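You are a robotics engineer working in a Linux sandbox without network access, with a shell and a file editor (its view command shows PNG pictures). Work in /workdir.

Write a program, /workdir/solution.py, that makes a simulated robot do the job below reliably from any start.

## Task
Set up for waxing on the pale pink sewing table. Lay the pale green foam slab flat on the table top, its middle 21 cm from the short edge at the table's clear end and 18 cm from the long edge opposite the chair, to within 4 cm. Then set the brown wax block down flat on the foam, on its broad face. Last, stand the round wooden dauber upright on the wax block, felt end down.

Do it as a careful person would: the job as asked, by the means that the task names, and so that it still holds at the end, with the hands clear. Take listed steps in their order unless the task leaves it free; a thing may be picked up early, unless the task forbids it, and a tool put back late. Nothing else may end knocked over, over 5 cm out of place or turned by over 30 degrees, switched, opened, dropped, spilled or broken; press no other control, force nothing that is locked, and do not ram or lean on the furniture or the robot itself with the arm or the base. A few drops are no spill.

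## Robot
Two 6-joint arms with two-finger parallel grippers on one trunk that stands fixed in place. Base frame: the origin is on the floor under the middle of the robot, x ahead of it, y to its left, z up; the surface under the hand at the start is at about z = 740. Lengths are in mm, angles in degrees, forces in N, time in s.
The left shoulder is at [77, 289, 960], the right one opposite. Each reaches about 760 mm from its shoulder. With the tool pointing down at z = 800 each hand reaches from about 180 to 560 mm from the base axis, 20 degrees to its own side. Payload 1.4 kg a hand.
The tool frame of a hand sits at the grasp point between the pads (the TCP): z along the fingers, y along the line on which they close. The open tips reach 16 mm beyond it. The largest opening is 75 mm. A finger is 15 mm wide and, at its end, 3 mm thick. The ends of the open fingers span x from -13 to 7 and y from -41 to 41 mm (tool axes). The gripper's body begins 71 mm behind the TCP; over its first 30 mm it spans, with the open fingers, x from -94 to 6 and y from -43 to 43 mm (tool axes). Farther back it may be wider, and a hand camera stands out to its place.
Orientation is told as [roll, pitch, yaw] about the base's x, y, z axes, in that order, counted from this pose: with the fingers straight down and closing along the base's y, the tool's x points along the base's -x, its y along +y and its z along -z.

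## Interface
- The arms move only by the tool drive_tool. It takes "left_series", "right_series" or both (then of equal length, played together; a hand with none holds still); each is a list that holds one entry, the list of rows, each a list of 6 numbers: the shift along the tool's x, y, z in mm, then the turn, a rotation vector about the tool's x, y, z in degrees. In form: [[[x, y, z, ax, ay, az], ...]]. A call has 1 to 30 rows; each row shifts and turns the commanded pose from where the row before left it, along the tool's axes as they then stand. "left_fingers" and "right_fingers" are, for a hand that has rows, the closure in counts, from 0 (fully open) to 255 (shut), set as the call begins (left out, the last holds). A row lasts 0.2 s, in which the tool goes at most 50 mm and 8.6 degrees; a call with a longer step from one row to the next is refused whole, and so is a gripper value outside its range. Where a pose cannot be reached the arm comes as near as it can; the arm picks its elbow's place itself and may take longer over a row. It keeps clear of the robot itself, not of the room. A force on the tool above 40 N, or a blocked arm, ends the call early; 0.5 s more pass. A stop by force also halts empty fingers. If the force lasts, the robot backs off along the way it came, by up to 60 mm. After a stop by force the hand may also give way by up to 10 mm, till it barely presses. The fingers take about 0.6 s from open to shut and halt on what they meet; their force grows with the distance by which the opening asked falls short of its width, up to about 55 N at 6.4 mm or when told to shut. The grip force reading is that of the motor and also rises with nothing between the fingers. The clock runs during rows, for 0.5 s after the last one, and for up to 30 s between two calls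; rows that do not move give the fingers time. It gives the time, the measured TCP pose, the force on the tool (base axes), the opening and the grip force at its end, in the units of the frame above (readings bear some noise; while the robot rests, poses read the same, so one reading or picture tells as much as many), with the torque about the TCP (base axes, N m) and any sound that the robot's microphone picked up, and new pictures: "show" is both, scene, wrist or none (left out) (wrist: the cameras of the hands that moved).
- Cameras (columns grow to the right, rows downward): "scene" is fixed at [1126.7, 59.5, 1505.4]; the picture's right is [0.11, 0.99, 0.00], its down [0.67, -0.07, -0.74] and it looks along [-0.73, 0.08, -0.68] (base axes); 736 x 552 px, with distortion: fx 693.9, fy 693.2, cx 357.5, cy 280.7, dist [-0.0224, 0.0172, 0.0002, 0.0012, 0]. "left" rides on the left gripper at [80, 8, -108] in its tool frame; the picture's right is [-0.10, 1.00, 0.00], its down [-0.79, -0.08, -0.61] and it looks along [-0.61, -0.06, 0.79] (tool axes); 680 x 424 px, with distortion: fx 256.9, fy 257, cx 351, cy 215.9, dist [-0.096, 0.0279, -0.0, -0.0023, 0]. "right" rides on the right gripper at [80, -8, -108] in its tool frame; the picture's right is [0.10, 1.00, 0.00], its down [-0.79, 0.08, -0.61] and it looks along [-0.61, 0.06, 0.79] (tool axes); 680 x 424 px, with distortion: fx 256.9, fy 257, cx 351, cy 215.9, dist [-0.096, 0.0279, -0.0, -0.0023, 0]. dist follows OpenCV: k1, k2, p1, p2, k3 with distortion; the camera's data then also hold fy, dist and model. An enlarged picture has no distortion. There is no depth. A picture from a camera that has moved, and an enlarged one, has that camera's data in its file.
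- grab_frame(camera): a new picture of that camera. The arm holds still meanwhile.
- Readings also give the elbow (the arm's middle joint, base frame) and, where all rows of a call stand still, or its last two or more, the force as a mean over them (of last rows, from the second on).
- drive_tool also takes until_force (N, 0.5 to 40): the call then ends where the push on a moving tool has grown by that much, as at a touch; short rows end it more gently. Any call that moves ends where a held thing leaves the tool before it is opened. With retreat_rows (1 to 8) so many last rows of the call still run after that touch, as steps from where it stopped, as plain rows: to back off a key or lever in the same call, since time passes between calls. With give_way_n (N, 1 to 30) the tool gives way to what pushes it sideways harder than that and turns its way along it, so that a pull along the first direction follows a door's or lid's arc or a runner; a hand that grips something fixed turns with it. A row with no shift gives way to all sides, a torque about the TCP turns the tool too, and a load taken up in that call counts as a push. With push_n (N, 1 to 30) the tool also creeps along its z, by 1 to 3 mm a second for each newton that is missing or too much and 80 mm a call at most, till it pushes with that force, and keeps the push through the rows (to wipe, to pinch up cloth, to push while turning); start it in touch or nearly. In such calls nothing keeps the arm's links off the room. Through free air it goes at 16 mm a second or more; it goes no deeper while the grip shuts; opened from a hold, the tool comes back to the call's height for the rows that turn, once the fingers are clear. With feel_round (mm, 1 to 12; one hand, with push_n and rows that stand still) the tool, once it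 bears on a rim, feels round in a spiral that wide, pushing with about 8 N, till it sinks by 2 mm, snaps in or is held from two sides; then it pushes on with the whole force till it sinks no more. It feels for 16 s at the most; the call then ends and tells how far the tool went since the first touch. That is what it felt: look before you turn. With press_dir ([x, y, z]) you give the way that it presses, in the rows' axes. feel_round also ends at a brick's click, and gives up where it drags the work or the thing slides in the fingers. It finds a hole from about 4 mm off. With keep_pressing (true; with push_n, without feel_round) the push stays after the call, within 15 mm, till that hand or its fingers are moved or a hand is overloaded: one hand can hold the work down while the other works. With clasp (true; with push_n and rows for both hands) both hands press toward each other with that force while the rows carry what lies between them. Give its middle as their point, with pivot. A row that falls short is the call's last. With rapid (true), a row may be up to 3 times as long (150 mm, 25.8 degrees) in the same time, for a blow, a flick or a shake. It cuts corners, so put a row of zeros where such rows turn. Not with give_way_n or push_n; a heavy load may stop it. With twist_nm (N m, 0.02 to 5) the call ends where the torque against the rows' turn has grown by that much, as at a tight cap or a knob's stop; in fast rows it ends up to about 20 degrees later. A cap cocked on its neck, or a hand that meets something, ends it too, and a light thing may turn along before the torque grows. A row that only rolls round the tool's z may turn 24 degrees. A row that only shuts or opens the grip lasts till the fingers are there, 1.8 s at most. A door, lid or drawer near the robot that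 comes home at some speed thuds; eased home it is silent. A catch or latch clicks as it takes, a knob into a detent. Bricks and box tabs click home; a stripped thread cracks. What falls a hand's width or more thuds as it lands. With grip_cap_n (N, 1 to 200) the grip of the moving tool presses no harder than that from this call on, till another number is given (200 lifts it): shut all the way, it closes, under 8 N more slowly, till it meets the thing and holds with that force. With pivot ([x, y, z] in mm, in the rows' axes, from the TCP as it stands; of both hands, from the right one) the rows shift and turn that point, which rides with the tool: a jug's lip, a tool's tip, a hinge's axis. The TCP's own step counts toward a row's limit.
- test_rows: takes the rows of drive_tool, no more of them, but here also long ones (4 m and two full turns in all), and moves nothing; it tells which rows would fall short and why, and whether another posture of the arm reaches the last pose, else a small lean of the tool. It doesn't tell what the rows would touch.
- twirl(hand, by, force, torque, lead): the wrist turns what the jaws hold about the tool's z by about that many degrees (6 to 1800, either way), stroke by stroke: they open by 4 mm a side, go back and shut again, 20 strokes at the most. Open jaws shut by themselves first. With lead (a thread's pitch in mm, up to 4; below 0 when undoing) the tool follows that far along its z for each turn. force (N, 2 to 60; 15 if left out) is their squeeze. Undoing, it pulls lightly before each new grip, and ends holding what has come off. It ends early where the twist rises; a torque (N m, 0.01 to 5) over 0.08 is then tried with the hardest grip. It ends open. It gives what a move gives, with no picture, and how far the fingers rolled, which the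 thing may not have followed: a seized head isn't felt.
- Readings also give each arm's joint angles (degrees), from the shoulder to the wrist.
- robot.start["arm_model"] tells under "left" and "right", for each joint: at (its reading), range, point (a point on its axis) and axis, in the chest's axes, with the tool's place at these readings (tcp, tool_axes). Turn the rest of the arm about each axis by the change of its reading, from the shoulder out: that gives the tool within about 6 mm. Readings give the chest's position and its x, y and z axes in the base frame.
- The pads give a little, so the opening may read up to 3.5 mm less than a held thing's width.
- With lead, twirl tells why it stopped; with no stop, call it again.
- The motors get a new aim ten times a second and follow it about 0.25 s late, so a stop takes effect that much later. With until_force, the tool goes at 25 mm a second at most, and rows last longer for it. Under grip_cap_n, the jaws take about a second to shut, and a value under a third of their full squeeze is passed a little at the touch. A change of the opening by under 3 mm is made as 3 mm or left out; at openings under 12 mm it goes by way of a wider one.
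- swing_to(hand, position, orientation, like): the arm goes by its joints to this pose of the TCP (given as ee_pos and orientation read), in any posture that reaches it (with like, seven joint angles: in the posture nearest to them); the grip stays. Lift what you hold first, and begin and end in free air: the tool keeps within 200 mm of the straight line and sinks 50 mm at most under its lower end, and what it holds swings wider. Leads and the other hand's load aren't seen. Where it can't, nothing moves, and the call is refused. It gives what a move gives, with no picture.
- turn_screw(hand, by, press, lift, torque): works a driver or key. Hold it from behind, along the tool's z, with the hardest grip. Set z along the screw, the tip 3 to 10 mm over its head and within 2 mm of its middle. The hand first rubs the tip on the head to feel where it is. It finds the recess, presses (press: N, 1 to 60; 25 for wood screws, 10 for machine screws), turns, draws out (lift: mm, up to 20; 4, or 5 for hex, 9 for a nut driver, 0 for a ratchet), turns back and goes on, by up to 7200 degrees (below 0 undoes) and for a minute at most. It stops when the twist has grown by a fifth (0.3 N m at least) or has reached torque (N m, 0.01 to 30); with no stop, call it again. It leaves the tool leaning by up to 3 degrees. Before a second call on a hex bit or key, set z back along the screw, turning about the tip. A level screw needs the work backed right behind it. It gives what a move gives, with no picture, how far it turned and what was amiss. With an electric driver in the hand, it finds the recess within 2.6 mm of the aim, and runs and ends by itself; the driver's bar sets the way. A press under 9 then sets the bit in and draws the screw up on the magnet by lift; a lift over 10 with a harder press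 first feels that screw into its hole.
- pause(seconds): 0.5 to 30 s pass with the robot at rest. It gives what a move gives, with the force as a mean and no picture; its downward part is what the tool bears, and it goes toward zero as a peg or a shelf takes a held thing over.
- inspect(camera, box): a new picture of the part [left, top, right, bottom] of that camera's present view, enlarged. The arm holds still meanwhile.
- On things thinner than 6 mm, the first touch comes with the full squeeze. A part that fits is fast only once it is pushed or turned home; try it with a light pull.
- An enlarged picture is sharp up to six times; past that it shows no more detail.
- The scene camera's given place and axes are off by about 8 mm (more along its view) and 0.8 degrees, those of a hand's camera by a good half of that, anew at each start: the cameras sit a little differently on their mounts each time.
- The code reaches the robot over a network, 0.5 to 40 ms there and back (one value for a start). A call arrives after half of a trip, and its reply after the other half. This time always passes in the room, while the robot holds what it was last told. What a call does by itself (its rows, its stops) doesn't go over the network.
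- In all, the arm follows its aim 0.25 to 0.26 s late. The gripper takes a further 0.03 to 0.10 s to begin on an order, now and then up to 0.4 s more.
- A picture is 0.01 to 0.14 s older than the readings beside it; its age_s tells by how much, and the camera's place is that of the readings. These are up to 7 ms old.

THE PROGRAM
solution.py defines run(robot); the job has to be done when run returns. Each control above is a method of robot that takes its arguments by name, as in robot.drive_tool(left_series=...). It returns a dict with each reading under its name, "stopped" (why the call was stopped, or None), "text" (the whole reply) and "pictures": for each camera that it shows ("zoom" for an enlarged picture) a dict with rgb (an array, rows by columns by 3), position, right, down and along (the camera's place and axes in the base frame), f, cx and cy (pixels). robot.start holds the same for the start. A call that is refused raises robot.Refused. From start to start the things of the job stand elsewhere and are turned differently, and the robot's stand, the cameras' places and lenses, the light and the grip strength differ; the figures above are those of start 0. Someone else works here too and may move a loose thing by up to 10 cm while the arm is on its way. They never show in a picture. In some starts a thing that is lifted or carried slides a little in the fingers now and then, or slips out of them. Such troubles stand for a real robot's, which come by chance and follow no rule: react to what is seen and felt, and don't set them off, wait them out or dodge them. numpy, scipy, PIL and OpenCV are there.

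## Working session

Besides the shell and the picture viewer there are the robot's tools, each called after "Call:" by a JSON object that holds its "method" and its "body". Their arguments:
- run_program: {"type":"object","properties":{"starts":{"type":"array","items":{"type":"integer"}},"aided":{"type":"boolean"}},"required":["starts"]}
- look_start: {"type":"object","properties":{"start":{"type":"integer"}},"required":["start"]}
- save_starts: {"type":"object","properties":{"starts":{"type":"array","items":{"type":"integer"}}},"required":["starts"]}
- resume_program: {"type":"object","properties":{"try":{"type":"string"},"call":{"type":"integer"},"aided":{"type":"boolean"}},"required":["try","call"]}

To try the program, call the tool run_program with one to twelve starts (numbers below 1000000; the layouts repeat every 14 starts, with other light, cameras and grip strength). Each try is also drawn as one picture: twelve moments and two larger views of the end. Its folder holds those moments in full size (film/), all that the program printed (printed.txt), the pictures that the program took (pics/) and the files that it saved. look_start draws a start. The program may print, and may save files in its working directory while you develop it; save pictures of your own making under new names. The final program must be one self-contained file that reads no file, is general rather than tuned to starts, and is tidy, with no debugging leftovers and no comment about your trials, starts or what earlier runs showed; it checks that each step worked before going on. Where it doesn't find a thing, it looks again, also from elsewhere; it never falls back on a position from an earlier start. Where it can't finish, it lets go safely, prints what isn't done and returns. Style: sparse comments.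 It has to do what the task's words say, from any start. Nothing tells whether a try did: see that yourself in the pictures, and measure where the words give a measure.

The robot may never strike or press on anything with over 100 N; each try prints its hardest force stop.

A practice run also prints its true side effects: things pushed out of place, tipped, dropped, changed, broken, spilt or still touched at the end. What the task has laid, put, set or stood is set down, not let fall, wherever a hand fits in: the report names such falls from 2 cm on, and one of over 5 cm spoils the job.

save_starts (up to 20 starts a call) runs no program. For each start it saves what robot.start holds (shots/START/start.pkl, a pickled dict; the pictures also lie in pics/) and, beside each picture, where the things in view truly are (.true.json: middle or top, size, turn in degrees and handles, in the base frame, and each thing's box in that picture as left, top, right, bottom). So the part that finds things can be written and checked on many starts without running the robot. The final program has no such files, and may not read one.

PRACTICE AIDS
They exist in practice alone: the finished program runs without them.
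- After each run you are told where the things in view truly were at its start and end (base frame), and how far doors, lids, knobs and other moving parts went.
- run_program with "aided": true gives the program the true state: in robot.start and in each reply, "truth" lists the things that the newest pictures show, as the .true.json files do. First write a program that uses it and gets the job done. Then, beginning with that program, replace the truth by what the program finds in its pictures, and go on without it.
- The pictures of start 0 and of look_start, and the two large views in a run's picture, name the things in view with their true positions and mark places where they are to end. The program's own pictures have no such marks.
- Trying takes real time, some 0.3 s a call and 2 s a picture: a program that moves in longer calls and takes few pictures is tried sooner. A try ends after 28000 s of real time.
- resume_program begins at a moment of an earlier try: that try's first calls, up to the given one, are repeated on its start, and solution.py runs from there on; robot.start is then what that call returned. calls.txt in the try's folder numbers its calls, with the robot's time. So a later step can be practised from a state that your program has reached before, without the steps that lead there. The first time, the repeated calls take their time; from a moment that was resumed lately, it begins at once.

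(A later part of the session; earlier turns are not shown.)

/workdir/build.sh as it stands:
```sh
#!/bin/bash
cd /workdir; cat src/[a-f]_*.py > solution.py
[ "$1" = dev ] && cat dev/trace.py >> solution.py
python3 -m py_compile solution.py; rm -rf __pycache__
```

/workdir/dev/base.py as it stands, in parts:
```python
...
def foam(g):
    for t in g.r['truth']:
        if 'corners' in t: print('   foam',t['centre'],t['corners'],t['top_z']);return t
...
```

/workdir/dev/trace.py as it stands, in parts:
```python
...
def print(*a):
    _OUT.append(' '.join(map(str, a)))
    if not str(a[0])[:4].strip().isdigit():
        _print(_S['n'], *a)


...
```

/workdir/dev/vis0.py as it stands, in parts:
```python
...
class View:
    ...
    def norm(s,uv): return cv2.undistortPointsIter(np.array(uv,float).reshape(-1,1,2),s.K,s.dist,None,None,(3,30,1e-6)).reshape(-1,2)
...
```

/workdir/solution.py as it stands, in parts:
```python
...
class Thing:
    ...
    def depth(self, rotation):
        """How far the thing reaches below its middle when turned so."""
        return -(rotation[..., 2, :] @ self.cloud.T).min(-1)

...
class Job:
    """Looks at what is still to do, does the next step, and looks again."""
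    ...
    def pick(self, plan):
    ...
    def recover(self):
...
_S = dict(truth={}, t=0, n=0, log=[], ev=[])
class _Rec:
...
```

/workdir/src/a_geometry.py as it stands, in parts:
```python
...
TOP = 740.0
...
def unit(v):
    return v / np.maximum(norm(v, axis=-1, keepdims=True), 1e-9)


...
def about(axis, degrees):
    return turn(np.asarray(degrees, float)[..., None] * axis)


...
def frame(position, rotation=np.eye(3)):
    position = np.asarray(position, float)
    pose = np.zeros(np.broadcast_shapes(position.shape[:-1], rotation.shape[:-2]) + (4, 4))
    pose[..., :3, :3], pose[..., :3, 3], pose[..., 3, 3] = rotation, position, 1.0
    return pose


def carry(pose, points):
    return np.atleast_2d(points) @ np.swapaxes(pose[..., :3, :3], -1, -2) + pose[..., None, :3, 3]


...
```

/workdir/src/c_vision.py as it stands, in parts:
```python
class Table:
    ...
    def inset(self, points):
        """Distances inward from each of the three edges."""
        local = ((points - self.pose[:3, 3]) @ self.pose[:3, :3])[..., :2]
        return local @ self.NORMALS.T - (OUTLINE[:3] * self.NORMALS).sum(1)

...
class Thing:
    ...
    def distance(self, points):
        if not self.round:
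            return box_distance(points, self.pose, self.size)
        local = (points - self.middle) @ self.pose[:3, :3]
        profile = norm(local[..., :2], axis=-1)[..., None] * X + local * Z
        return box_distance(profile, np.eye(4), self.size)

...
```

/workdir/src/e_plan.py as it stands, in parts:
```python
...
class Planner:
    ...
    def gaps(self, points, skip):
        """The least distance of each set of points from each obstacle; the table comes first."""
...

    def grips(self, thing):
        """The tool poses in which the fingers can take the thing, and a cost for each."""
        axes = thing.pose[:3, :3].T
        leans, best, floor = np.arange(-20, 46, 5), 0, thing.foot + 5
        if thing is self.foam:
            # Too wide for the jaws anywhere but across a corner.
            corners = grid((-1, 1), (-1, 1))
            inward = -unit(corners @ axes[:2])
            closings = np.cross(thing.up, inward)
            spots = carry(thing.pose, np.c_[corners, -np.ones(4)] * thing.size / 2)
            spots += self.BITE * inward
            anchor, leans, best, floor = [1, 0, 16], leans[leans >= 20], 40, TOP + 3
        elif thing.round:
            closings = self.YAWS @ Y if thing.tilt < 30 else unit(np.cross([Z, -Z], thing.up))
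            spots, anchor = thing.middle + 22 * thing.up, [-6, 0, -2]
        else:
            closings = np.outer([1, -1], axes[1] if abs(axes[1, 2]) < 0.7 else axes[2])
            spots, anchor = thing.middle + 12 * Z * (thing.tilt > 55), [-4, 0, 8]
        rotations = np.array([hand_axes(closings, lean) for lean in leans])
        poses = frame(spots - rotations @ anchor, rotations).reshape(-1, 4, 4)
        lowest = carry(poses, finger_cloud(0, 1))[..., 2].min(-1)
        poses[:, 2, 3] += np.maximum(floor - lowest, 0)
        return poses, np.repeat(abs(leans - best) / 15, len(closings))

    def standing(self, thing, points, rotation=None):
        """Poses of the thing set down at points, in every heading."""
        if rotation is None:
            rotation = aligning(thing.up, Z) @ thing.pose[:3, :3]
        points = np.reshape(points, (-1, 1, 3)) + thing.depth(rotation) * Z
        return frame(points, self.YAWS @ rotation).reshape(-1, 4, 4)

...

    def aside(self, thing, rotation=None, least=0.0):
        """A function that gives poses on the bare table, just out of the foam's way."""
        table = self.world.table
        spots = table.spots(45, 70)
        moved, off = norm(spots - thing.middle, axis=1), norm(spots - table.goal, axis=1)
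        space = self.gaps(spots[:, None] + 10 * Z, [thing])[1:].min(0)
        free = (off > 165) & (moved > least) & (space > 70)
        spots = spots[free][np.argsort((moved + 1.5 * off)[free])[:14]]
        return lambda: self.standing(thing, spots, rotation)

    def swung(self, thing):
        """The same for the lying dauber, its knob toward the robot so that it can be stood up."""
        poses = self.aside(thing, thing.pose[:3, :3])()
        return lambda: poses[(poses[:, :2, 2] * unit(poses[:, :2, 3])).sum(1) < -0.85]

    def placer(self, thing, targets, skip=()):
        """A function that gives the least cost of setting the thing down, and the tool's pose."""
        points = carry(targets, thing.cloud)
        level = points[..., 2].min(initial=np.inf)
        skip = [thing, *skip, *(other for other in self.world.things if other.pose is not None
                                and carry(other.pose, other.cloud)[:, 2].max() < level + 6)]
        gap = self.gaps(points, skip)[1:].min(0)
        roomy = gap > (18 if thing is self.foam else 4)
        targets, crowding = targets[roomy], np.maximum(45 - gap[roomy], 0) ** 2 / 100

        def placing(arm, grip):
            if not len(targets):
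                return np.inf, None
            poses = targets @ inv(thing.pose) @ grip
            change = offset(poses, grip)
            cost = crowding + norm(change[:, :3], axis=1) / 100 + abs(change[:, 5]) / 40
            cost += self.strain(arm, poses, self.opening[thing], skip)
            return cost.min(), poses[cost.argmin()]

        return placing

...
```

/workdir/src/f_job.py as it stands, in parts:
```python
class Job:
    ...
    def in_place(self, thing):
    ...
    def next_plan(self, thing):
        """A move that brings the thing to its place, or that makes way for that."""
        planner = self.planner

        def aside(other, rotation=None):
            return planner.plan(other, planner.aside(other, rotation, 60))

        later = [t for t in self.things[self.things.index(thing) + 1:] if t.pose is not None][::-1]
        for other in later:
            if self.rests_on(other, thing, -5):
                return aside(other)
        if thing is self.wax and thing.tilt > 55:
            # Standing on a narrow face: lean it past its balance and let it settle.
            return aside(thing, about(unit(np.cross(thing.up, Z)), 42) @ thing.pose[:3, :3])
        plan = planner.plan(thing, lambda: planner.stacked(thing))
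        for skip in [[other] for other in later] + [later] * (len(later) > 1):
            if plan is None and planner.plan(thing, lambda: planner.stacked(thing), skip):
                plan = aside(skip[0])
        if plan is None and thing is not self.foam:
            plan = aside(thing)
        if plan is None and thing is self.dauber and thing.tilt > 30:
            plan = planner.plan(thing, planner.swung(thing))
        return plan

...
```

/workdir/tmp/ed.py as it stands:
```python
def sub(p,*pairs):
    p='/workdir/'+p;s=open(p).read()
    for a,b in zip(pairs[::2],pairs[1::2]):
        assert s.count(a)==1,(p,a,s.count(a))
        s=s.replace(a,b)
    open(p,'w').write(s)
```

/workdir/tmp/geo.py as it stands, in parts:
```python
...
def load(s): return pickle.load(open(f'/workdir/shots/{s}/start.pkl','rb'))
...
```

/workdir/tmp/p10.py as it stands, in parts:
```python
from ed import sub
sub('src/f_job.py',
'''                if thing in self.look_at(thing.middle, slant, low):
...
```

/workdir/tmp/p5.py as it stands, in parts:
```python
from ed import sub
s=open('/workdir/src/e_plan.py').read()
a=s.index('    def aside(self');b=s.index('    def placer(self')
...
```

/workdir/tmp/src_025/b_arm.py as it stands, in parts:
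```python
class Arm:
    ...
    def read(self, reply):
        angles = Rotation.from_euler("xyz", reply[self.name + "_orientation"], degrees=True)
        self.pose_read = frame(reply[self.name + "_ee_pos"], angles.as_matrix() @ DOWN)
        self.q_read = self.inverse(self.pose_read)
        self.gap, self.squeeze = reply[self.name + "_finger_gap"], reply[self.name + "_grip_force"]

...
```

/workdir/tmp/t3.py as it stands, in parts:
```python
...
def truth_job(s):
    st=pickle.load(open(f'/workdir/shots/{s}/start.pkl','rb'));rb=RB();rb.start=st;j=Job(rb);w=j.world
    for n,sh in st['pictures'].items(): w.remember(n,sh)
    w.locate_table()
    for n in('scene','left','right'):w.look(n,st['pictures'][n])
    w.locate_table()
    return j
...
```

View /workdir/runs/027_start1004/film.png

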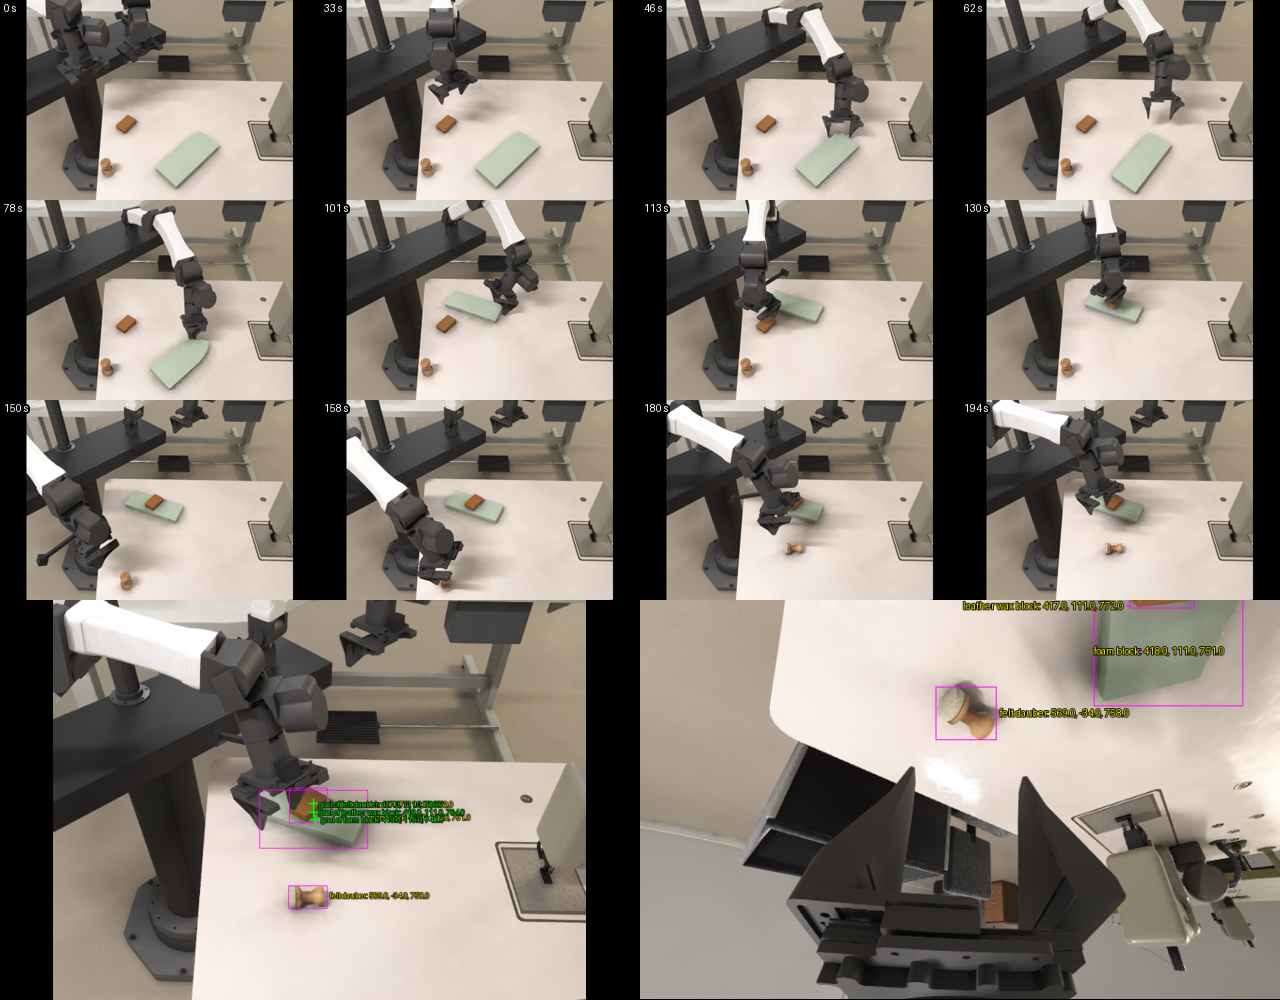

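```bash
cd /workdir/tmp && sed -i "/w.remember(n,sh)/,+1d" t3.py && sed -i 's/^    for n,sh in st\[.pictures.\].items(): w.remember.*//' t3.py && cat > t7.py <<'E'
# t7.py START : how many moves it takes to get a lying dauber onto the wax
from t3 import *
import builtins,multiprocessing as mp
s=int(sys.argv[1]);j=truth_job(s);P=j.planner;w=j.world;f,wx,d=j.things
FY=float(sys.argv[2]) if len(sys.argv)>2 else 70
f.pose=frame(w.table.goal+11*Z,about(Z,FY));wx.pose=frame(w.table.goal+33*Z,about(Z,100))
def row(xy):
    x,y=xy;o=[];t0=time.time();n=0
    for yaw in range(0,360,40):
        d.pose=frame([x,y,TOP+18],about(Z,yaw)@about(Y,93))
        if f.distance(carry(d.pose,d.cloud)).min()<0 or w.table.inset(d.middle).min()<5: o.append(' -');continue
        for k in range(5):
            p=j.next_plan(d);n+=1
            if not p: o.append('%dX'%k);break
            c,pose=P.placer(d,p.targets())(p.arm,p.grip);d.pose=pose@inv(p.grip)@d.pose
            if j.in_place(d): o.append('%2d'%(k+1));break
        else: o.append('LL')
    return '%-12s %s  %.1fs'%(xy,' '.join(o),(time.time()-t0)/max(n,1))
gy=round(w.table.goal[1])
pts=[(x,gy+y) for x,y in [(330,-170),(420,-170),(440,-280),(520,-330),(600,-360),(660,-290),(580,-240),(500,-170),(570,-150),(660,-150),(490,-60),(560,0),(640,0),(520,100),(380,170),(320,0)]]
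with mp.Pool(2) as p:
    for l in p.imap(row,pts):builtins.print(l,flush=True)
E
head -9 t3.py; time python3 t7.py 10
```

```text
import sys,pickle,time,json
exec(open('/workdir/solution.py').read())
class RB: pass
def truth_job(s):
    st=pickle.load(open(f'/workdir/shots/{s}/start.pkl','rb'));rb=RB();rb.start=st;j=Job(rb);w=j.world
    for n in('scene','left','right'):w.look(n,st['pictures'][n])
    w.locate_table()
    return j
if __name__=='__main__':
(330, -57)    1  1  1  1  2  2  1  1  1  0.1s
(420, -57)    2  1  1  1  1  1  1  1  1  0.0s
(440, -167)   -  -  -  -  -  -  -  -  -  0.0s
(520, -217)   2  2  1  1  1  1  1  1  2  0.0s
(600, -247)  0X 0X 0X  1  1  1  1 0X 0X  0.0s
(660, -177)  0X 0X 0X 0X  1  1  1 0X 0X  0.0s
(580, -127)  0X 0X  2  1  1  1  1 0X 0X  0.0s
(500, -57)    2  2  1  1  1  1  1  1  2  0.0s
(570, -37)   0X 0X 0X  1  1  1  1 0X 0X  0.0s
(660, -37)   0X 0X 0X 0X  1  1  1 0X 0X  0.0s
(490, 53)     2  2  1  1  1 0X  1  1 0X  0.0s
(560, 113)   0X  2  1  1  1  1  1 0X 0X  0.0s
(640, 113)   0X 0X 0X  1  1  1 0X 0X 0X  0.0s
(520, 213)    -  -  1  1  1  -  -  1  2  0.0s
(380, 283)    1  1  1  1  1  1  1  1  1  0.0s
(320, 113)    2  1  1  1  2  2  1  1  1  0.1s
real	0m10.099s
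user	0m12.485s
sys	0m0.334s
```

```bash
cd /workdir/tmp && python3 - <<'E'
from ed import sub
s=open('/workdir/src/e_plan.py').read()
a=s.index('    def aside(self');b=s.index('    def placer(self')
s=s[:a]+'''    def free_spots(self, thing, margin):
        """Places on the bare table that are out of the foam's way."""
        table = self.world.table
        spots = table.spots(45, margin)
        space = self.gaps(spots[:, None] + 10 * Z, [thing])[1:].min(0)
        unplaced = self.foam.pose is None or norm(self.foam.middle - table.goal) > 40
        return spots[(space > margin) & (norm(spots - table.goal, axis=1) > 165 * unplaced)]

    def aside(self, thing, rotation=None, least=0.0):
        """A function that gives poses on the bare table, near the thing and near the goal."""
        spots = self.free_spots(thing, 70)
        spots = spots[norm(spots - thing.middle, axis=1) > least]
        detour = norm(spots - thing.middle, axis=1) + 1.5 * norm(spots - self.world.table.goal, axis=1)
        return lambda: self.standing(thing, spots[np.argsort(detour)[:14]], rotation)

    def handier(self, thing, gain):
        """The same for the lying dauber: nearer, or its knob more toward the robot."""
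        def awkward(pose):
            place = pose[..., :2, 3]
            return norm(place, axis=-1) / 100 + (pose[..., :2, 2] * unit(place)).sum(-1)

        spots = self.free_spots(thing, 55)
        poses = self.standing(thing, spots[np.argsort(norm(spots, axis=1))[:24]], thing.pose[:3, :3])
        poses = poses[awkward(poses) < awkward(thing.pose) - gain]
        return lambda: poses

'''+s[b:]
open('/workdir/src/e_plan.py','w').write(s)
sub('src/f_job.py','''            return planner.plan(other, planner.aside(other, rotation, 60))
''','''            plan = planner.plan(other, planner.aside(other, rotation, 60))
            for gain in (2.5, 1.8, 1.2, 0.6):
                if plan is None and other is self.dauber and other.tilt > 30:
                    plan = planner.plan(other, planner.handier(other, gain))
            return plan
''','''        if plan is None and thing is self.dauber and thing.tilt > 30:
            plan = planner.plan(thing, planner.swung(thing))
''','')
E
cd ..; ./build.sh dev; cd tmp; time python3 t7.py 10; python3 t7.py 2 20
```

```text
(330, -57)    1  1  1  1 0X 1X  1  1  1  0.1s
(420, -57)    2  1  1  1  1  1  1  1  1  0.1s
(440, -167)   -  -  -  -  -  -  -  -  -  0.0s
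(520, -217)   2  2  1  1  1  1  1  1  2  0.1s
(600, -247)   2  2  2  1  1  1  1 0X  2  0.1s
(660, -177)   2  2 0X 0X  1  1  1 0X 0X  0.1s
(580, -127)   2  2  2  1  1  1  1 0X  2  0.1s
(500, -57)    2  2  1  1  1  1  1  1  2  0.1s
(570, -37)    2  2  2  1  1  1  1  2  2  0.0s
(660, -37)   0X 0X 0X 0X  1  1  1 0X 0X  0.1s
(490, 53)     2  2  1  1  1 0X  1  1  2  0.1s
(560, 113)    2  2  1  1  1  1  1  2  2  0.1s
(640, 113)    2 0X 0X  1  1  1 0X 0X  2  0.1s
(520, 213)    -  -  1  1  1  -  -  1  2  0.1s
(380, 283)    1  1  1  1  1  1  1  1  1  0.0s
(320, 113)   1X  1  1  1 1X 0X  1  1  1  0.1s
(330, -128)   1  1  1  1 0X  2  1  1  1  0.1s
(420, -128)   1  1  1  1  1  1  1  1  1  0.0s
(440, -238)   1  1  1  1  1  1  1  1  1  0.0s
(520, -288)   2  2  1  1  1  1  1  1  2  0.1s
(600, -318)   2  2 0X  1  1  1  1  2  2  0.1s
(660, -248)   2  3 0X 0X  1  1  1 0X  2  0.1s
(580, -198)   2  2  2  1  1  1  1 0X  2  0.1s
(500, -128)   2  2  1  1  1  1  1  1  2  0.1s
(570, -108)   2  2  2  1  1  1  1 0X  2  0.1s
(660, -108)   2  2 0X 0X  1  1  1 0X 0X  0.0s
(490, -18)    2  2  1  1  1 0X  -  -  -  0.1s
(560, 42)     -  -  2  1  -  -  1  2  -  0.0s
(640, 42)     2 0X 0X  1  1  1  1 0X  3  0.0s
(520, 142)    2  -  -  1  1  -  -  2  2  0.1s
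(380, 212)    1  1  1  1  1  1  1  1  1  0.0s
(320, 42)     -  -  -  -  -  -  -  -  -  0.0s
real	0m12.741s
user	0m17.516s
sys	0m0.330s
```

```bash
cd /workdir/tmp && python3 - <<'E'
from ed import sub
s=open('/workdir/src/e_plan.py').read()
a=s.index('    def handier(self');b=s.index('    def placer(self')
s=s[:a]+'''    def handier(self, thing, gain):
        """The same for the lying dauber: at a better distance, its knob more toward the robot."""
        def awkward(poses):
            place, knob = poses[..., :2, 3], poses[..., :2, 2]
            return abs(norm(place, axis=-1) - 480) / 100 + (knob * unit(place)).sum(-1)

        spots = self.free_spots(thing, 55)
        spots = spots[norm(spots - thing.middle, axis=1) > 50]
        spots = spots[np.argsort(awkward(frame(spots)))[:24]]
        poses = self.standing(thing, spots, thing.pose[:3, :3])
        poses = poses[awkward(poses) < awkward(thing.pose) - gain]
        return lambda: poses

'''+s[b:]
a=s.index('    def grips(self');b=s.index('    def standing(self')
print(s[a:b])
open('/workdir/src/e_plan.py','w').write(s)
sub('src/f_job.py','(2.5, 1.8, 1.2, 0.6)','(2.5, 1.8, 1.2, 0.6, -0.5)')
E
cd ..; ./build.sh dev; cd tmp; python3 t7.py 10
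```

```text
    def grips(self, thing):
        """The tool poses in which the fingers can take the thing, and a cost for each."""
        axes = thing.pose[:3, :3].T
        leans, best, floor = np.arange(-20, 46, 5), 0, thing.foot + 5
        if thing is self.foam:
            # Too wide for the jaws anywhere but across a corner.
            corners = grid((-1, 1), (-1, 1))
            inward = -unit(corners @ axes[:2])
            closings = np.cross(thing.up, inward)
            spots = carry(thing.pose, np.c_[corners, -np.ones(4)] * thing.size / 2)
            spots += self.BITE * inward
            anchor, leans, best, floor = [1, 0, 16], leans[leans >= 20], 40, TOP + 3
        elif thing.round:
            closings = self.YAWS @ Y if thing.tilt < 30 else unit(np.cross([Z, -Z], thing.up))
            spots, anchor = thing.middle + 22 * thing.up, [-6, 0, -2]
        else:
            closings = np.outer([1, -1], axes[1] if abs(axes[1, 2]) < 0.7 else axes[2])
            spots, anchor = thing.middle + 12 * Z * (thing.tilt > 55), [-4, 0, 8]
        rotations = np.array([hand_axes(closings, lean) for lean in leans])
        poses = frame(spots - rotations @ anchor, rotations).reshape(-1, 4, 4)
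        lowest = carry(poses, finger_cloud(0, 1))[..., 2].min(-1)
        poses[:, 2, 3] += np.maximum(floor - lowest, 0)
        return poses, np.repeat(abs(leans - best) / 15, len(closings))


(330, -57)    1  1  1  1  2  2  1  1  1  0.1s
(420, -57)    2  1  1  1  1  1  1  1  1  0.1s
(440, -167)   -  -  -  -  -  -  -  -  -  0.0s
(520, -217)   2  2  1  1  1  1  1  1  2  0.0s
(600, -247)   2  2  2  1  1  1  1 0X  2  0.0s
(660, -177)   2  2 0X 0X  1  1  1 0X 0X  0.1s
(580, -127)   2  2  2  1  1  1  1 0X  2  0.0s
(500, -57)    2  2  1  1  1  1  1  1  2  0.1s
(570, -37)    2  2  2  1  1  1  1  2  2  0.0s
(660, -37)   0X 0X 0X 0X  1  1  1 0X 0X  0.1s
(490, 53)     2  2  1  1  1 0X  1  1  2  0.0s
(560, 113)    2  2  1  1  1  1  1  2  2  0.0s
(640, 113)    2 0X 0X  1  1  1 0X 0X  2  0.0s
(520, 213)    -  -  1  1  1  -  -  1  2  0.0s
(380, 283)    1  1  1  1  1  1  1  1  1  0.0s
(320, 113)    2  1  1  1  2  2  1  1  1  0.1s
```

```bash
cd /workdir/tmp && python3 - <<'E'
from ed import sub
sub('src/e_plan.py','''            closings = self.YAWS @ Y if thing.tilt < 30 else unit(np.cross([Z, -Z], thing.up))
''','''            rolls = about(thing.up, np.add.outer([0, 180], [-22, -12, 0, 12, 22]).ravel())
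            closings = self.YAWS @ Y if thing.tilt < 30 else rolls @ unit(np.cross(Z, thing.up))
''','''        poses[:, 2, 3] += np.maximum(floor - lowest, 0)
        return poses, np.repeat(abs(leans - best) / 15, len(closings))
''','''        slope = abs(poses[:, 2, 1])
        lowest -= np.maximum(slope * self.opening[thing] / 2 - 5, 0)
        poses[:, 2, 3] += np.maximum(floor - lowest, 0)
        return poses, np.repeat(abs(leans - best) / 15, len(closings)) + 15 * slope
''')
E
cd ..; ./build.sh dev; cd tmp; python3 t7.py 10;  python3 t7.py 2 20
```

```text
(330, -57)    1  1  1  1  1  1  1  1  1  0.1s
(420, -57)    1  1  1  1  1  1  1  1  1  0.1s
(440, -167)   -  -  -  -  -  -  -  -  -  0.0s
(520, -217)   2  2  1  1  1  1  1  1  1  0.1s
(600, -247)   2  2  1  1  1  1  1  1  2  0.1s
(660, -177)   2  2  2  1  1  1  1  2  2  0.1s
(580, -127)   2  2  1  1  1  1  1  1  2  0.1s
(500, -57)    2  1  1  1  1  1  1  1  1  0.1s
(570, -37)    2  2  1  1  1  1  1  1  2  0.1s
(660, -37)    2  2  2  1  1  1  1 0X 0X  0.1s
(490, 53)     2  1  1  1  1  1  1  1  1  0.1s
(560, 113)    2  1  1  1  1  1  1  1  2  0.1s
(640, 113)    2  2  1  1  1  1  1  2  2  0.1s
(520, 213)    -  -  1  1  1  -  -  1  2  0.1s
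(380, 283)    1  1  1  1  1  1  1  1  1  0.1s
(320, 113)    2  1  1  1  1  1  1  1  1  0.1s
(330, -128)   1  1  1  1  1  1  1  1  1  0.1s
(420, -128)   1  1  1  1  1  1  1  1  1  0.1s
(440, -238)   1  1  1  1  1  1  1  1  1  0.1s
(520, -288)   2  1  1  1  1  1  1  1  1  0.1s
(600, -318)   2  2  1  1  1  1  1  1  2  0.1s
(660, -248)   2  2  2  1  1  1  1  1  2  0.1s
(580, -198)   2  2  1  1  1  1  1  1  2  0.1s
(500, -128)   2  2  1  1  1  1  1  1  1  0.1s
(570, -108)   2  2  1  1  1  1  1  1  2  0.1s
(660, -108)   2  2  2  1  1  1  1 0X  2  0.1s
(490, -18)    2  1  1  1  1  1  -  -  -  0.1s
(560, 42)     -  -  1  1  -  -  1  1  -  0.1s
(640, 42)     2  2  1  1  1  1  1  2  2  0.1s
(520, 142)    2  -  -  1  1  -  -  1  2  0.1s
(380, 212)    1  1  1  1  1  1  1  1  1  0.1s
(320, 42)     -  -  -  -  -  -  -  -  -  0.0s
```

```bash
cd /workdir && cat > dev/e14.py <<'E'


# practice only: after the job, topple the dauber somewhere and let the job mend it
def run(robot):
    robot = _Rec(robot); j = Job(robot); P = j.planner; w = j.world; d = j.dauber
    rng = np.random.default_rng(int(w.scene[0, 3] * 1000))
    try:
        j.run()
        j.calibrate = lambda: None
        for k in range(3):
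            if not j.in_place(d): break
            spots = P.free_spots(d, 85); r = norm(spots[:, :2], axis=1); spots = spots[(r > 520) & (r < 660)]
            for _ in range(300):
                s = spots[rng.integers(len(spots))]; yaw = np.degrees(np.arctan2(s[1], s[0])) + rng.uniform(-130, 130)
                R = about(about(Z, yaw) @ Y, 42) @ d.pose[:3, :3]
                T = frame(s + d.depth(R) * Z, about(R[:, 2], np.arange(0, 360, 15)) @ R)
                plan = P.plan(d, lambda: T)
                if plan: break
            try:
                j.pick(plan); j.place()
            except Setback as e:
                print('inj', e); j.recover()
            robot.grab_frame(camera='scene'); t = _S['truth']['dauber']
            print('TOPPLED', t['centre'], t.get('tilt'), 'yaw', round(yaw))
            j.dead_ends = 0; j.run()
    except Exception:
        print(_tb.format_exc())
    _pk.dump(_S['log'], open('log.pkl', 'wb')); open('trace.txt', 'w').write('\n'.join(_OUT) + '\n'); _pk.dump(_S['ev'], open('ev.pkl', 'wb'))
E
./build.sh dev; cat dev/e14.py >> solution.py
```

```text
(no output)
```

Call:
{"method": "run_program", "body": {"starts": [1004,16,18,21,27], "aided": true}}

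```text
start 1004: the program ran to its end; ended at 674 s after 406 calls; force stops 0; side effects: wax dauber tipped; wax dauber on the floor; picture: runs/028_start1004/film.png
truly, at the start (base frame, mm): foam block middle [673.0, 28.0, 751.0]; second sewing table top top [523.0, 297.0, 740.0], turned -135.0 degrees; leather wax block middle [414.0, -31.0, 751.0], turned 100.0 degrees; felt dauber middle [525.0, -200.0, 773.0], turned -77.0 degrees
truly, at the end (base frame, mm): foam block middle [422.0, 102.0, 751.0]; second sewing table top top [523.0, 297.0, 740.0], turned -135.0 degrees; leather wax block middle [420.0, 102.0, 772.0], turned 100.0 degrees; felt dauber middle [380.0, 9.0, 18.0], turned -37.0 degrees
69 Setback: the dauber has been moved
97 Done.
120 TOPPLED [471.0, 37.0, 758.0] 94 yaw -119
155 Done.
179 TOPPLED [520.0, -92.0, 758.0] 94 yaw -63
211 Done.
225    STOP stopped in row 11 (right hand): the held thing left the tool; the commanded pose is now the measured one
225 inj stopped in row 11 (right hand): the held thing left the tool; the commanded pose is now the measured one
229 TOPPLED [380.0, 9.0, 18.0] 94 yaw -106
283 Setback: no way to get at the dauber
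324 Setback: no way to get at the dauber
365 Setback: no way to get at the dauber
406 Not in place: dauber

start 16: the program ran to its end; ended at 478 s after 261 calls; force stops 0; side effects: none; picture: runs/028_start16/film.png
truly, at the start (base frame, mm): foam block middle [673.0, -43.0, 751.0]; second sewing table top top [523.0, 226.0, 740.0], turned -135.0 degrees; leather wax block middle [463.0, -194.0, 751.0], turned 91.0 degrees; felt dauber middle [598.0, -264.0, 773.0], turned -159.0 degrees
truly, at the end (base frame, mm): foam block middle [420.0, 38.0, 751.0]; second sewing table top top [523.0, 226.0, 740.0], turned -135.0 degrees; leather wax block middle [420.0, 35.0, 772.0], turned 90.0 degrees; felt dauber middle [420.0, 34.0, 816.0], turned 30.0 degrees
88 Done.
115 TOPPLED [578.0, 168.0, 758.0] 94 yaw -94
154 Done.
179 TOPPLED [557.0, 202.0, 757.0] 93 yaw -95
210 Done.
233 TOPPLED [626.0, -13.0, 758.0] 94 yaw 108
261 Done.

start 18: the program ran to its end; ended at 557 s after 344 calls; force stops 0; side effects: wax dauber tipped; picture: runs/028_start18/film.png
truly, at the start (base frame, mm): foam block middle [638.0, 63.0, 751.0]; second sewing table top top [488.0, 332.0, 740.0], turned -135.0 degrees; leather wax block middle [414.0, -6.0, 751.0], turned -98.0 degrees; felt dauber middle [545.0, -90.0, 773.0], turned 149.0 degrees
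truly, at the end (base frame, mm): foam block middle [381.0, 145.0, 751.0]; second sewing table top top [488.0, 332.0, 740.0], turned -135.0 degrees; leather wax block middle [379.0, 145.0, 772.0], turned -93.0 degrees
89 Done.
113 TOPPLED [557.0, 69.0, 758.0] 94 yaw 76
146 Done.
168 TOPPLED [682.0, 560.0, 758.0] 94 yaw 140
221 Setback: no way to get at the dauber
262 Setback: no way to get at the dauber
303 Setback: no way to get at the dauber
344 Not in place: dauber

start 21: the program ran to its end; ended at 455 s after 258 calls; force stops 0; side effects: none; picture: runs/028_start21/film.png
truly, at the start (base frame, mm): foam block middle [638.0, -8.0, 751.0]; second sewing table top top [488.0, 262.0, 740.0], turned -135.0 degrees; leather wax block middle [404.0, -165.0, 751.0], turned -58.0 degrees; felt dauber middle [591.0, -168.0, 773.0], turned 54.0 degrees
truly, at the end (base frame, mm): foam block middle [378.0, 78.0, 751.0]; second sewing table top top [488.0, 262.0, 740.0], turned -135.0 degrees; leather wax block middle [376.0, 80.0, 772.0], turned -58.0 degrees; felt dauber middle [378.0, 78.0, 816.0], turned 94.0 degrees
88 Done.
112 TOPPLED [676.0, 45.0, 758.0] 94 yaw 124
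139 Done.
163 TOPPLED [721.0, 94.0, 758.0] 94 yaw 102
207 Done.
229 TOPPLED [565.0, 278.0, 757.0] 93 yaw 118
258 Done.

start 27: the program ran to its end; ended at 502 s after 300 calls; force stops 0; side effects: none; picture: runs/028_start27/film.png
truly, at the start (base frame, mm): foam block middle [673.0, 28.0, 751.0]; second sewing table top top [523.0, 297.0, 740.0], turned -135.0 degrees; leather wax block middle [443.0, -132.0, 751.0], turned 60.0 degrees; felt dauber middle [589.0, -194.0, 773.0], turned 122.0 degrees
truly, at the end (base frame, mm): foam block middle [417.0, 109.0, 751.0]; second sewing table top top [523.0, 297.0, 740.0], turned -135.0 degrees; leather wax block middle [417.0, 106.0, 772.0], turned 69.0 degrees; felt dauber middle [421.0, 107.0, 816.0], turned 88.0 degrees
25    STOP stopped in row 5 (left hand): the held thing left the tool; the commanded pose is now the measured one
25 Setback: stopped in row 5 (left hand): the held thing left the tool; the commanded pose is now the measured one
69    STOP stopped in row 5 (right hand): the held thing left the tool; the commanded pose is now the measured one
69 Setback: stopped in row 5 (right hand): the held thing left the tool; the commanded pose is now the measured one
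86    STOP stopped in row 5 (right hand): the held thing left the tool; the commanded pose is now the measured one
86 Setback: stopped in row 5 (right hand): the held thing left the tool; the commanded pose is now the measured one
140 Done.
155 inj there is no room for the dauber
156 TOPPLED [556.0, 153.0, 818.0] 42 yaw -60
156 Setback: there is no room for the dauber
156 Setback: there is no room for the dauber
194 Done.
218 TOPPLED [664.0, 82.0, 758.0] 94 yaw 116
246 Done.
271 TOPPLED [479.0, -76.0, 758.0] 94 yaw -113
300 Done.
```

```bash
cd /workdir/tmp && cat > s1.py <<'E'
import pickle,glob,numpy as np
for p in sorted(glob.glob('/workdir/runs/*/ev.pkl')):
    run=p.split('/')[-2]
    if run<'016':continue
    try:L=pickle.load(open(p.replace('ev.pkl','log.pkl'),'rb'))
    except Exception: continue
    EV=pickle.load(open(p,'rb'))
    for n,(k,kw,r) in enumerate(L):
        if r.get('stopped') and 'left the tool' in r['stopped']:
            e=[e for e in EV if e[1]=='take' and e[0]<n][-1];a=e[3]
            p0=np.array(L[e[0]][2][a+'_ee_pos']);p1=np.array(r[a+'_ee_pos'])
            T=[t for l in L[n+1:n+6] for t in l[2].get('truth') or [] if e[2][:3] in t['name'].replace('leather ','').replace('felt ','')[:3]]
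            print(run,n,e[2],'z %.0f up %.0f across %.0f'%(p1[2],(p1-p0)[2],np.linalg.norm((p1-p0)[:2])),'->',(T[-1]['centre'],T[-1].get('tilt')) if T else None,p1[:2])
E
python3 s1.py
```

```text
016_start43 48 wax block z 834 up 65 across 114 -> ([471.0, -19.0, 751.0], 0) [460.8  24.9]
016_start48 59 foam slab z 804 up 27 across 13 -> ([466.0, 67.0, 751.0], None) [365.6  28.2]
016_start52 22 foam slab z 781 up 16 across 4 -> ([715.0, 59.0, 751.0], None) [634.8 122.8]
021_start8 66 wax block z 802 up 40 across 72 -> ([452.0, 6.0, 751.0], 0) [444.6  41.1]
023_start2 47 wax block z 820 up 52 across 11 -> ([457.0, -189.0, 751.0], 0) [ 454.  -191.8]
027_start1004 26 foam slab z 781 up 15 across 3 -> ([669.0, 5.0, 751.0], None) [633.8 124.8]
027_start1004 99 dauber z 829 up 43 across 135 -> ([569.0, -34.0, 758.0], 94) [552.3 -63.2]
028_start1004 225 dauber z 843 up 13 across 126 -> ([380.0, 9.0, 18.0], 94) [529.9  16.5]
028_start27 25 foam slab z 784 up 23 across 61 -> ([662.0, 73.0, 751.0], None) [591. 149.]
028_start27 69 wax block z 824 up 66 across 10 -> ([434.0, -136.0, 751.0], 0) [ 439.1 -129.5]
028_start27 86 wax block z 823 up 65 across 11 -> ([426.0, -141.0, 751.0], 0) [ 431.6 -132.8]
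```

```bash
cd /workdir && ls && cat build.sh && wc -l src/*.py && awk 'length>100 {print FILENAME": "FNR}' src/*.py
```

```text
build.sh
dev
pics
runs
shots
solution.py
src
start0
tmp
#!/bin/bash
cd /workdir; cat src/[a-f]_*.py > solution.py
[ "$1" = dev ] && cat dev/trace.py >> solution.py
python3 -m py_compile solution.py; rm -rf __pycache__
  129 src/a_geometry.py
  131 src/b_arm.py
  360 src/c_vision.py
  287 src/d_world.py
  194 src/e_plan.py
  283 src/f_job.py
 1384 total
src/e_plan.py: 92
```

```bash
cd /workdir && cat src/a_geometry.py src/b_arm.py
```

```text
"""Set up for waxing: foam slab on its spot, wax block on the foam, dauber on the wax.

Lengths are in mm, angles in degrees; a pose is a 4 x 4 matrix.
"""
from collections import Counter, namedtuple
from itertools import product

import cv2
import numpy as np
from numpy.linalg import inv, norm
from scipy.linalg import block_diag
from scipy.ndimage import binary_opening, map_coordinates
from scipy.spatial.transform import Rotation

X, Y, Z = np.eye(3)
DOWN = np.diag([-1.0, 1.0, -1.0])
TOP = 740.0
FROM_SHORT_EDGE, FROM_BACK_EDGE = 210.0, 180.0
OPEN = 75.0

# The table's clear end in the table's own frame: back edge (opposite the chair), short edge,
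# chair-side edge. The sewing machine stands on the other end.
OUTLINE = np.array([[900.0, 0.0], [0.0, 0.0], [68.0, -610.0], [900.0, -534.0]])
MACHINE_MIDDLE, MACHINE_SIZE = np.array([860.0, -305.0, 145.0]), np.array([500.0, 140.0, 290.0])


class Setback(Exception):
    """A step did not go as planned; the job looks again and goes on from what it sees."""


def unit(v):
    return v / np.maximum(norm(v, axis=-1, keepdims=True), 1e-9)


def turn(vector):
    vector = np.asarray(vector, float)
    matrix = Rotation.from_rotvec(vector.reshape(-1, 3), degrees=True).as_matrix()
    return matrix.reshape(vector.shape + (3,))


def about(axis, degrees):
    return turn(np.asarray(degrees, float)[..., None] * axis)


def turn_vector(matrix):
    vector = Rotation.from_matrix(matrix.reshape(-1, 3, 3)).as_rotvec(degrees=True)
    return vector.reshape(matrix.shape[:-1])


def aligning(a, b):
    """The least turn that takes direction a to direction b."""
    axis = np.cross(a, b)
    degrees = np.degrees(np.arctan2(norm(axis, axis=-1), (a * b).sum(-1)))
    return about(unit(axis + [1e-8, 0, 0]), degrees)


def frame(position, rotation=np.eye(3)):
    position = np.asarray(position, float)
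    pose = np.zeros(np.broadcast_shapes(position.shape[:-1], rotation.shape[:-2]) + (4, 4))
    pose[..., :3, :3], pose[..., :3, 3], pose[..., 3, 3] = rotation, position, 1.0
    return pose


def carry(pose, points):
    return np.atleast_2d(points) @ np.swapaxes(pose[..., :3, :3], -1, -2) + pose[..., None, :3, 3]


def nudged(pose, step):
    return frame(pose[..., :3, 3] + step[..., :3], turn(step[..., 3:]) @ pose[..., :3, :3])


def shifted(pose, shift):
    return frame(pose[..., :3, 3] + shift, pose[..., :3, :3])


def offset(pose, start):
    rotation = pose[..., :3, :3] @ np.swapaxes(start[..., :3, :3], -1, -2)
    return np.concatenate([pose[..., :3, 3] - start[..., :3, 3], turn_vector(rotation)], -1)


def grid(*axes):
    return np.array(list(product(*axes)), float)


def box_distance(points, pose, size):
    beyond = np.abs((points - pose[:3, 3]) @ pose[:3, :3]) - np.asarray(size) / 2
    return norm(np.maximum(beyond, 0), axis=-1) + np.minimum(beyond.max(-1), 0)


def box_cloud(size, step):
    points = grid(*[np.linspace(-s / 2, s / 2, int(s / step) + 2) for s in size])
    return points[box_distance(points, np.eye(4), size) > -0.1]


def rounded_box(size, radius):
    fan = unit(grid(*[(0, 1)] * 3)[1:])
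    octant = np.asarray(size) / 2 - radius + radius * fan
    return (grid(*[(-1, 1)] * 3)[:, None] * octant).reshape(-1, 3)


def lathe(*rings):
    around = about(Z, np.arange(0, 360, 15)) @ X
    return np.vstack([radius * around + height * Z for radius, height in rings])


def finger_cloud(gap, side):
    heights = np.arange(16.0, -57.0, -8.0)
    tails = np.interp(-heights, [-16, -2, 21, 32, 38], [-4, -21, -48, -72, -92])
    return np.array([[x, side * (gap / 2 + y), z]
                     for z, tail in zip(heights, tails)
                     for x in np.linspace(tail, 6, int((6 - tail) / 14) + 2)
                     for y in np.array([0, 0.5, 1]) * (3 + 0.5 * (16 - z))])


def hand_cloud(gap):
    return np.vstack([finger_cloud(gap, -1), finger_cloud(gap, 1),
                      box_cloud([110, 96, 50], 25) + [-44, 0, -78],
                      box_cloud([130, 80, 120], 45) + [-70, 0, -180],
                      box_cloud([46, 60, 46], 20) + [82, 0, -113],
                      np.linspace([0, 0, -112], [60, 0, -112], 5)])


def hand_axes(closing, lean):
    """Tool axes that close along a direction, the fingers leaning away from the hand's camera."""
    back = unit(np.cross(Z, closing))
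    upright = np.stack([back, closing, np.cross(back, closing)], -1)
    return about(closing, -np.asarray(lean)) @ upright


class Arm:
    """Kinematics and motion of one arm. Joint angles are true ones unless named as read."""

    LAG = np.array([0.13, 0.58, 0.35, 0.27, 0.2, 0.28])
    SAG = 2.5
    REFERENCE = np.array([0.0, 0.0, 90.0, 0.0, 90.0, 0.0])

    def __init__(self, robot, name):
        self.robot, self.name = robot, name
        start = robot.start
        model = start["arm_model"][name]
        moving = norm(model["axis"], axis=1) > 0.5
        chest = np.array(start["chest position"])
        self.limits = np.array(model["range"])[moving]
        self.limits[2, 0] = 20.0
        self.zero = np.array(model["at"])[moving]
        self.axes = unit(np.array(model["axis"])[moving])
        self.points = np.array(model["point"])[moving] + chest
        self.tool = frame(model["tcp"] + chest, turn(turn_vector(np.array(model["tool_axes"]).T)))
        links = self.links(self.REFERENCE)
        self.axes = np.round([link[:3, :3] @ a for link, a in zip(links, self.axes)])
        self.points = np.array([carry(link, p)[0] for link, p in zip(links, self.points)])
        self.tool, self.zero = links[-1] @ self.tool, self.REFERENCE
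        self.error = np.zeros(6)
        self.play = np.zeros(6)
        self.read(start)
        self.command = self.q_read
        self.mount = inv(self.pose_read) @ camera_pose(start["pictures"][name])

    def links(self, q):
        pose, links = np.eye(4), []
        for i, (axis, point) in enumerate(zip(self.axes, self.points)):
            rotation = about(axis, q[..., i] - self.zero[i])
            pose = pose @ frame(point - rotation @ point, rotation)
            links.append(pose)
        return links

    def forward(self, q):
        return self.links(q)[-1] @ self.tool

    def inverse(self, pose):
        """Joint angles for tool poses; those out of reach end up beyond the elbow's limit."""
        base, shoulder, elbow, wrist, swivel, roll = self.points
        hub = np.array([swivel[0], swivel[1], roll[2]])
        motion = pose.reshape(-1, 4, 4) @ inv(self.tool)
        goal = carry(motion, hub)[:, 0] - base
        heading = np.degrees(np.arctan2(goal[:, 1], goal[:, 0]))
        planar = Rotation.from_matrix(about(Z, -heading) @ motion[:, :3, :3])
        pitch, swing, spin = planar.as_euler("YZX", degrees=True).T
        foot, upper, fore, hand = np.diff([base, shoulder, elbow, wrist, hub], axis=0) @ [1, 0, 1j]
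        span = norm(goal[:, :2], axis=1) + 1j * goal[:, 2] - foot
        span -= hand * np.exp(-1j * np.radians(pitch))
        cosine = (abs(span) ** 2 - abs(upper) ** 2 - abs(fore) ** 2) / (2 * abs(upper * fore))
        bend = np.arccos(np.clip(cosine, -1, 1)) - np.angle(upper / fore)
        lift = np.degrees(np.angle((upper + fore * np.exp(-1j * bend)) / span))
        bend = np.degrees(bend)
        q = np.stack([heading, lift, bend, pitch - lift - bend, swing, spin], -1)
        return (self.zero + q * self.axes.sum(1)).reshape(pose.shape[:-2] + (6,))

    def room(self, q):
        """How far the tightest joint is from its limit."""
        q = q - self.error
        return np.minimum(q - self.limits[:, 0], self.limits[:, 1] - q).min(-1)

    def read(self, reply):
        angles = Rotation.from_euler("xyz", reply[self.name + "_orientation"], degrees=True)
        self.pose_read = frame(reply[self.name + "_ee_pos"], angles.as_matrix() @ DOWN)
        self.q_read = self.inverse(self.pose_read)
        self.gap, self.squeeze = reply[self.name + "_finger_gap"], reply[self.name + "_grip_force"]

    @property
    def q(self):
        return self.q_read + self.error

    @property
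    def pose(self):
        return self.forward(self.q)

    def line(self, start, goal):
        """The joint path of a straight move."""
        return self.inverse(nudged(start, np.linspace(0, 1, 9)[:, None] * offset(goal, start)))

    def drive(self, commands, **options):
        poses = self.forward(np.vstack([self.command, commands]))
        rows = offset(inv(poses[:-1]) @ poses[1:], np.eye(4)).round(5)
        reply = self.robot.drive_tool(**{self.name + "_series": [rows.tolist()]}, **options)
        self.read(reply)
        self.command = commands[-1]
        if reply["stopped"]:
            self.command, self.play = self.q_read, np.zeros(6)
        return reply["stopped"]

    def follow(self, path, pace):
        """Run along a joint path at up to pace mm a row, leading each joint by its friction."""
        path = np.vstack([self.q_read, path[1:] - self.error])
        path = np.clip(path, self.limits[:, 0] - 1, self.limits[:, 1] + 1)
        poses = self.forward(path)
        steps = offset(poses[1:], poses[:-1])
        effort = np.maximum(norm(steps[:, :3], axis=1), 6 * norm(steps[:, 3:], axis=1)) / pace
        effort = np.r_[0, np.cumsum(effort + 1e-6)]
        sag = self.q_read - self.command + self.LAG * self.play
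        # More than a little sag means that the arm was held back; that will not last.
        excess = sag - np.clip(sag, -self.SAG, self.SAG)
        shares = np.linspace(0, 1, int(1.25 * effort[-1] + abs(excess).max()) + 5)[1:]
        shares = (shares + shares ** 2 * (3 - 2 * shares)) / 2
        aims = np.array([np.interp(shares * effort[-1], effort, joint) for joint in path.T]).T
        commands, last = [], self.q_read
        for aim, share in zip(aims, shares):
            self.play = np.clip(self.play + (aim - last) / 0.15, -1, 1)
            commands.append(aim + self.LAG * self.play - sag + share * excess)
            last = aim
        commands += commands[-1:] * 2
        for first in range(0, len(commands), 30):
            stopped = self.drive(commands[first:first + 30])
            if stopped:
                raise Setback(stopped)

    def reach(self, goal, pace=12.0, within=2.0, tries=3):
        """Move straight to a pose and trim what is left; returns the distance that remains."""
        for _ in range(tries):
            self.follow(self.line(self.pose, goal), pace)
            miss = norm(offset(goal, self.pose)[:3])
            if miss < within:
                break
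        return miss

    def fingers(self, gap, force=200):
        counts = int(round(255 * (1 - gap / OPEN)))
        self.drive([self.command] * 6, grip_cap_n=force, **{self.name + "_fingers": counts})
```

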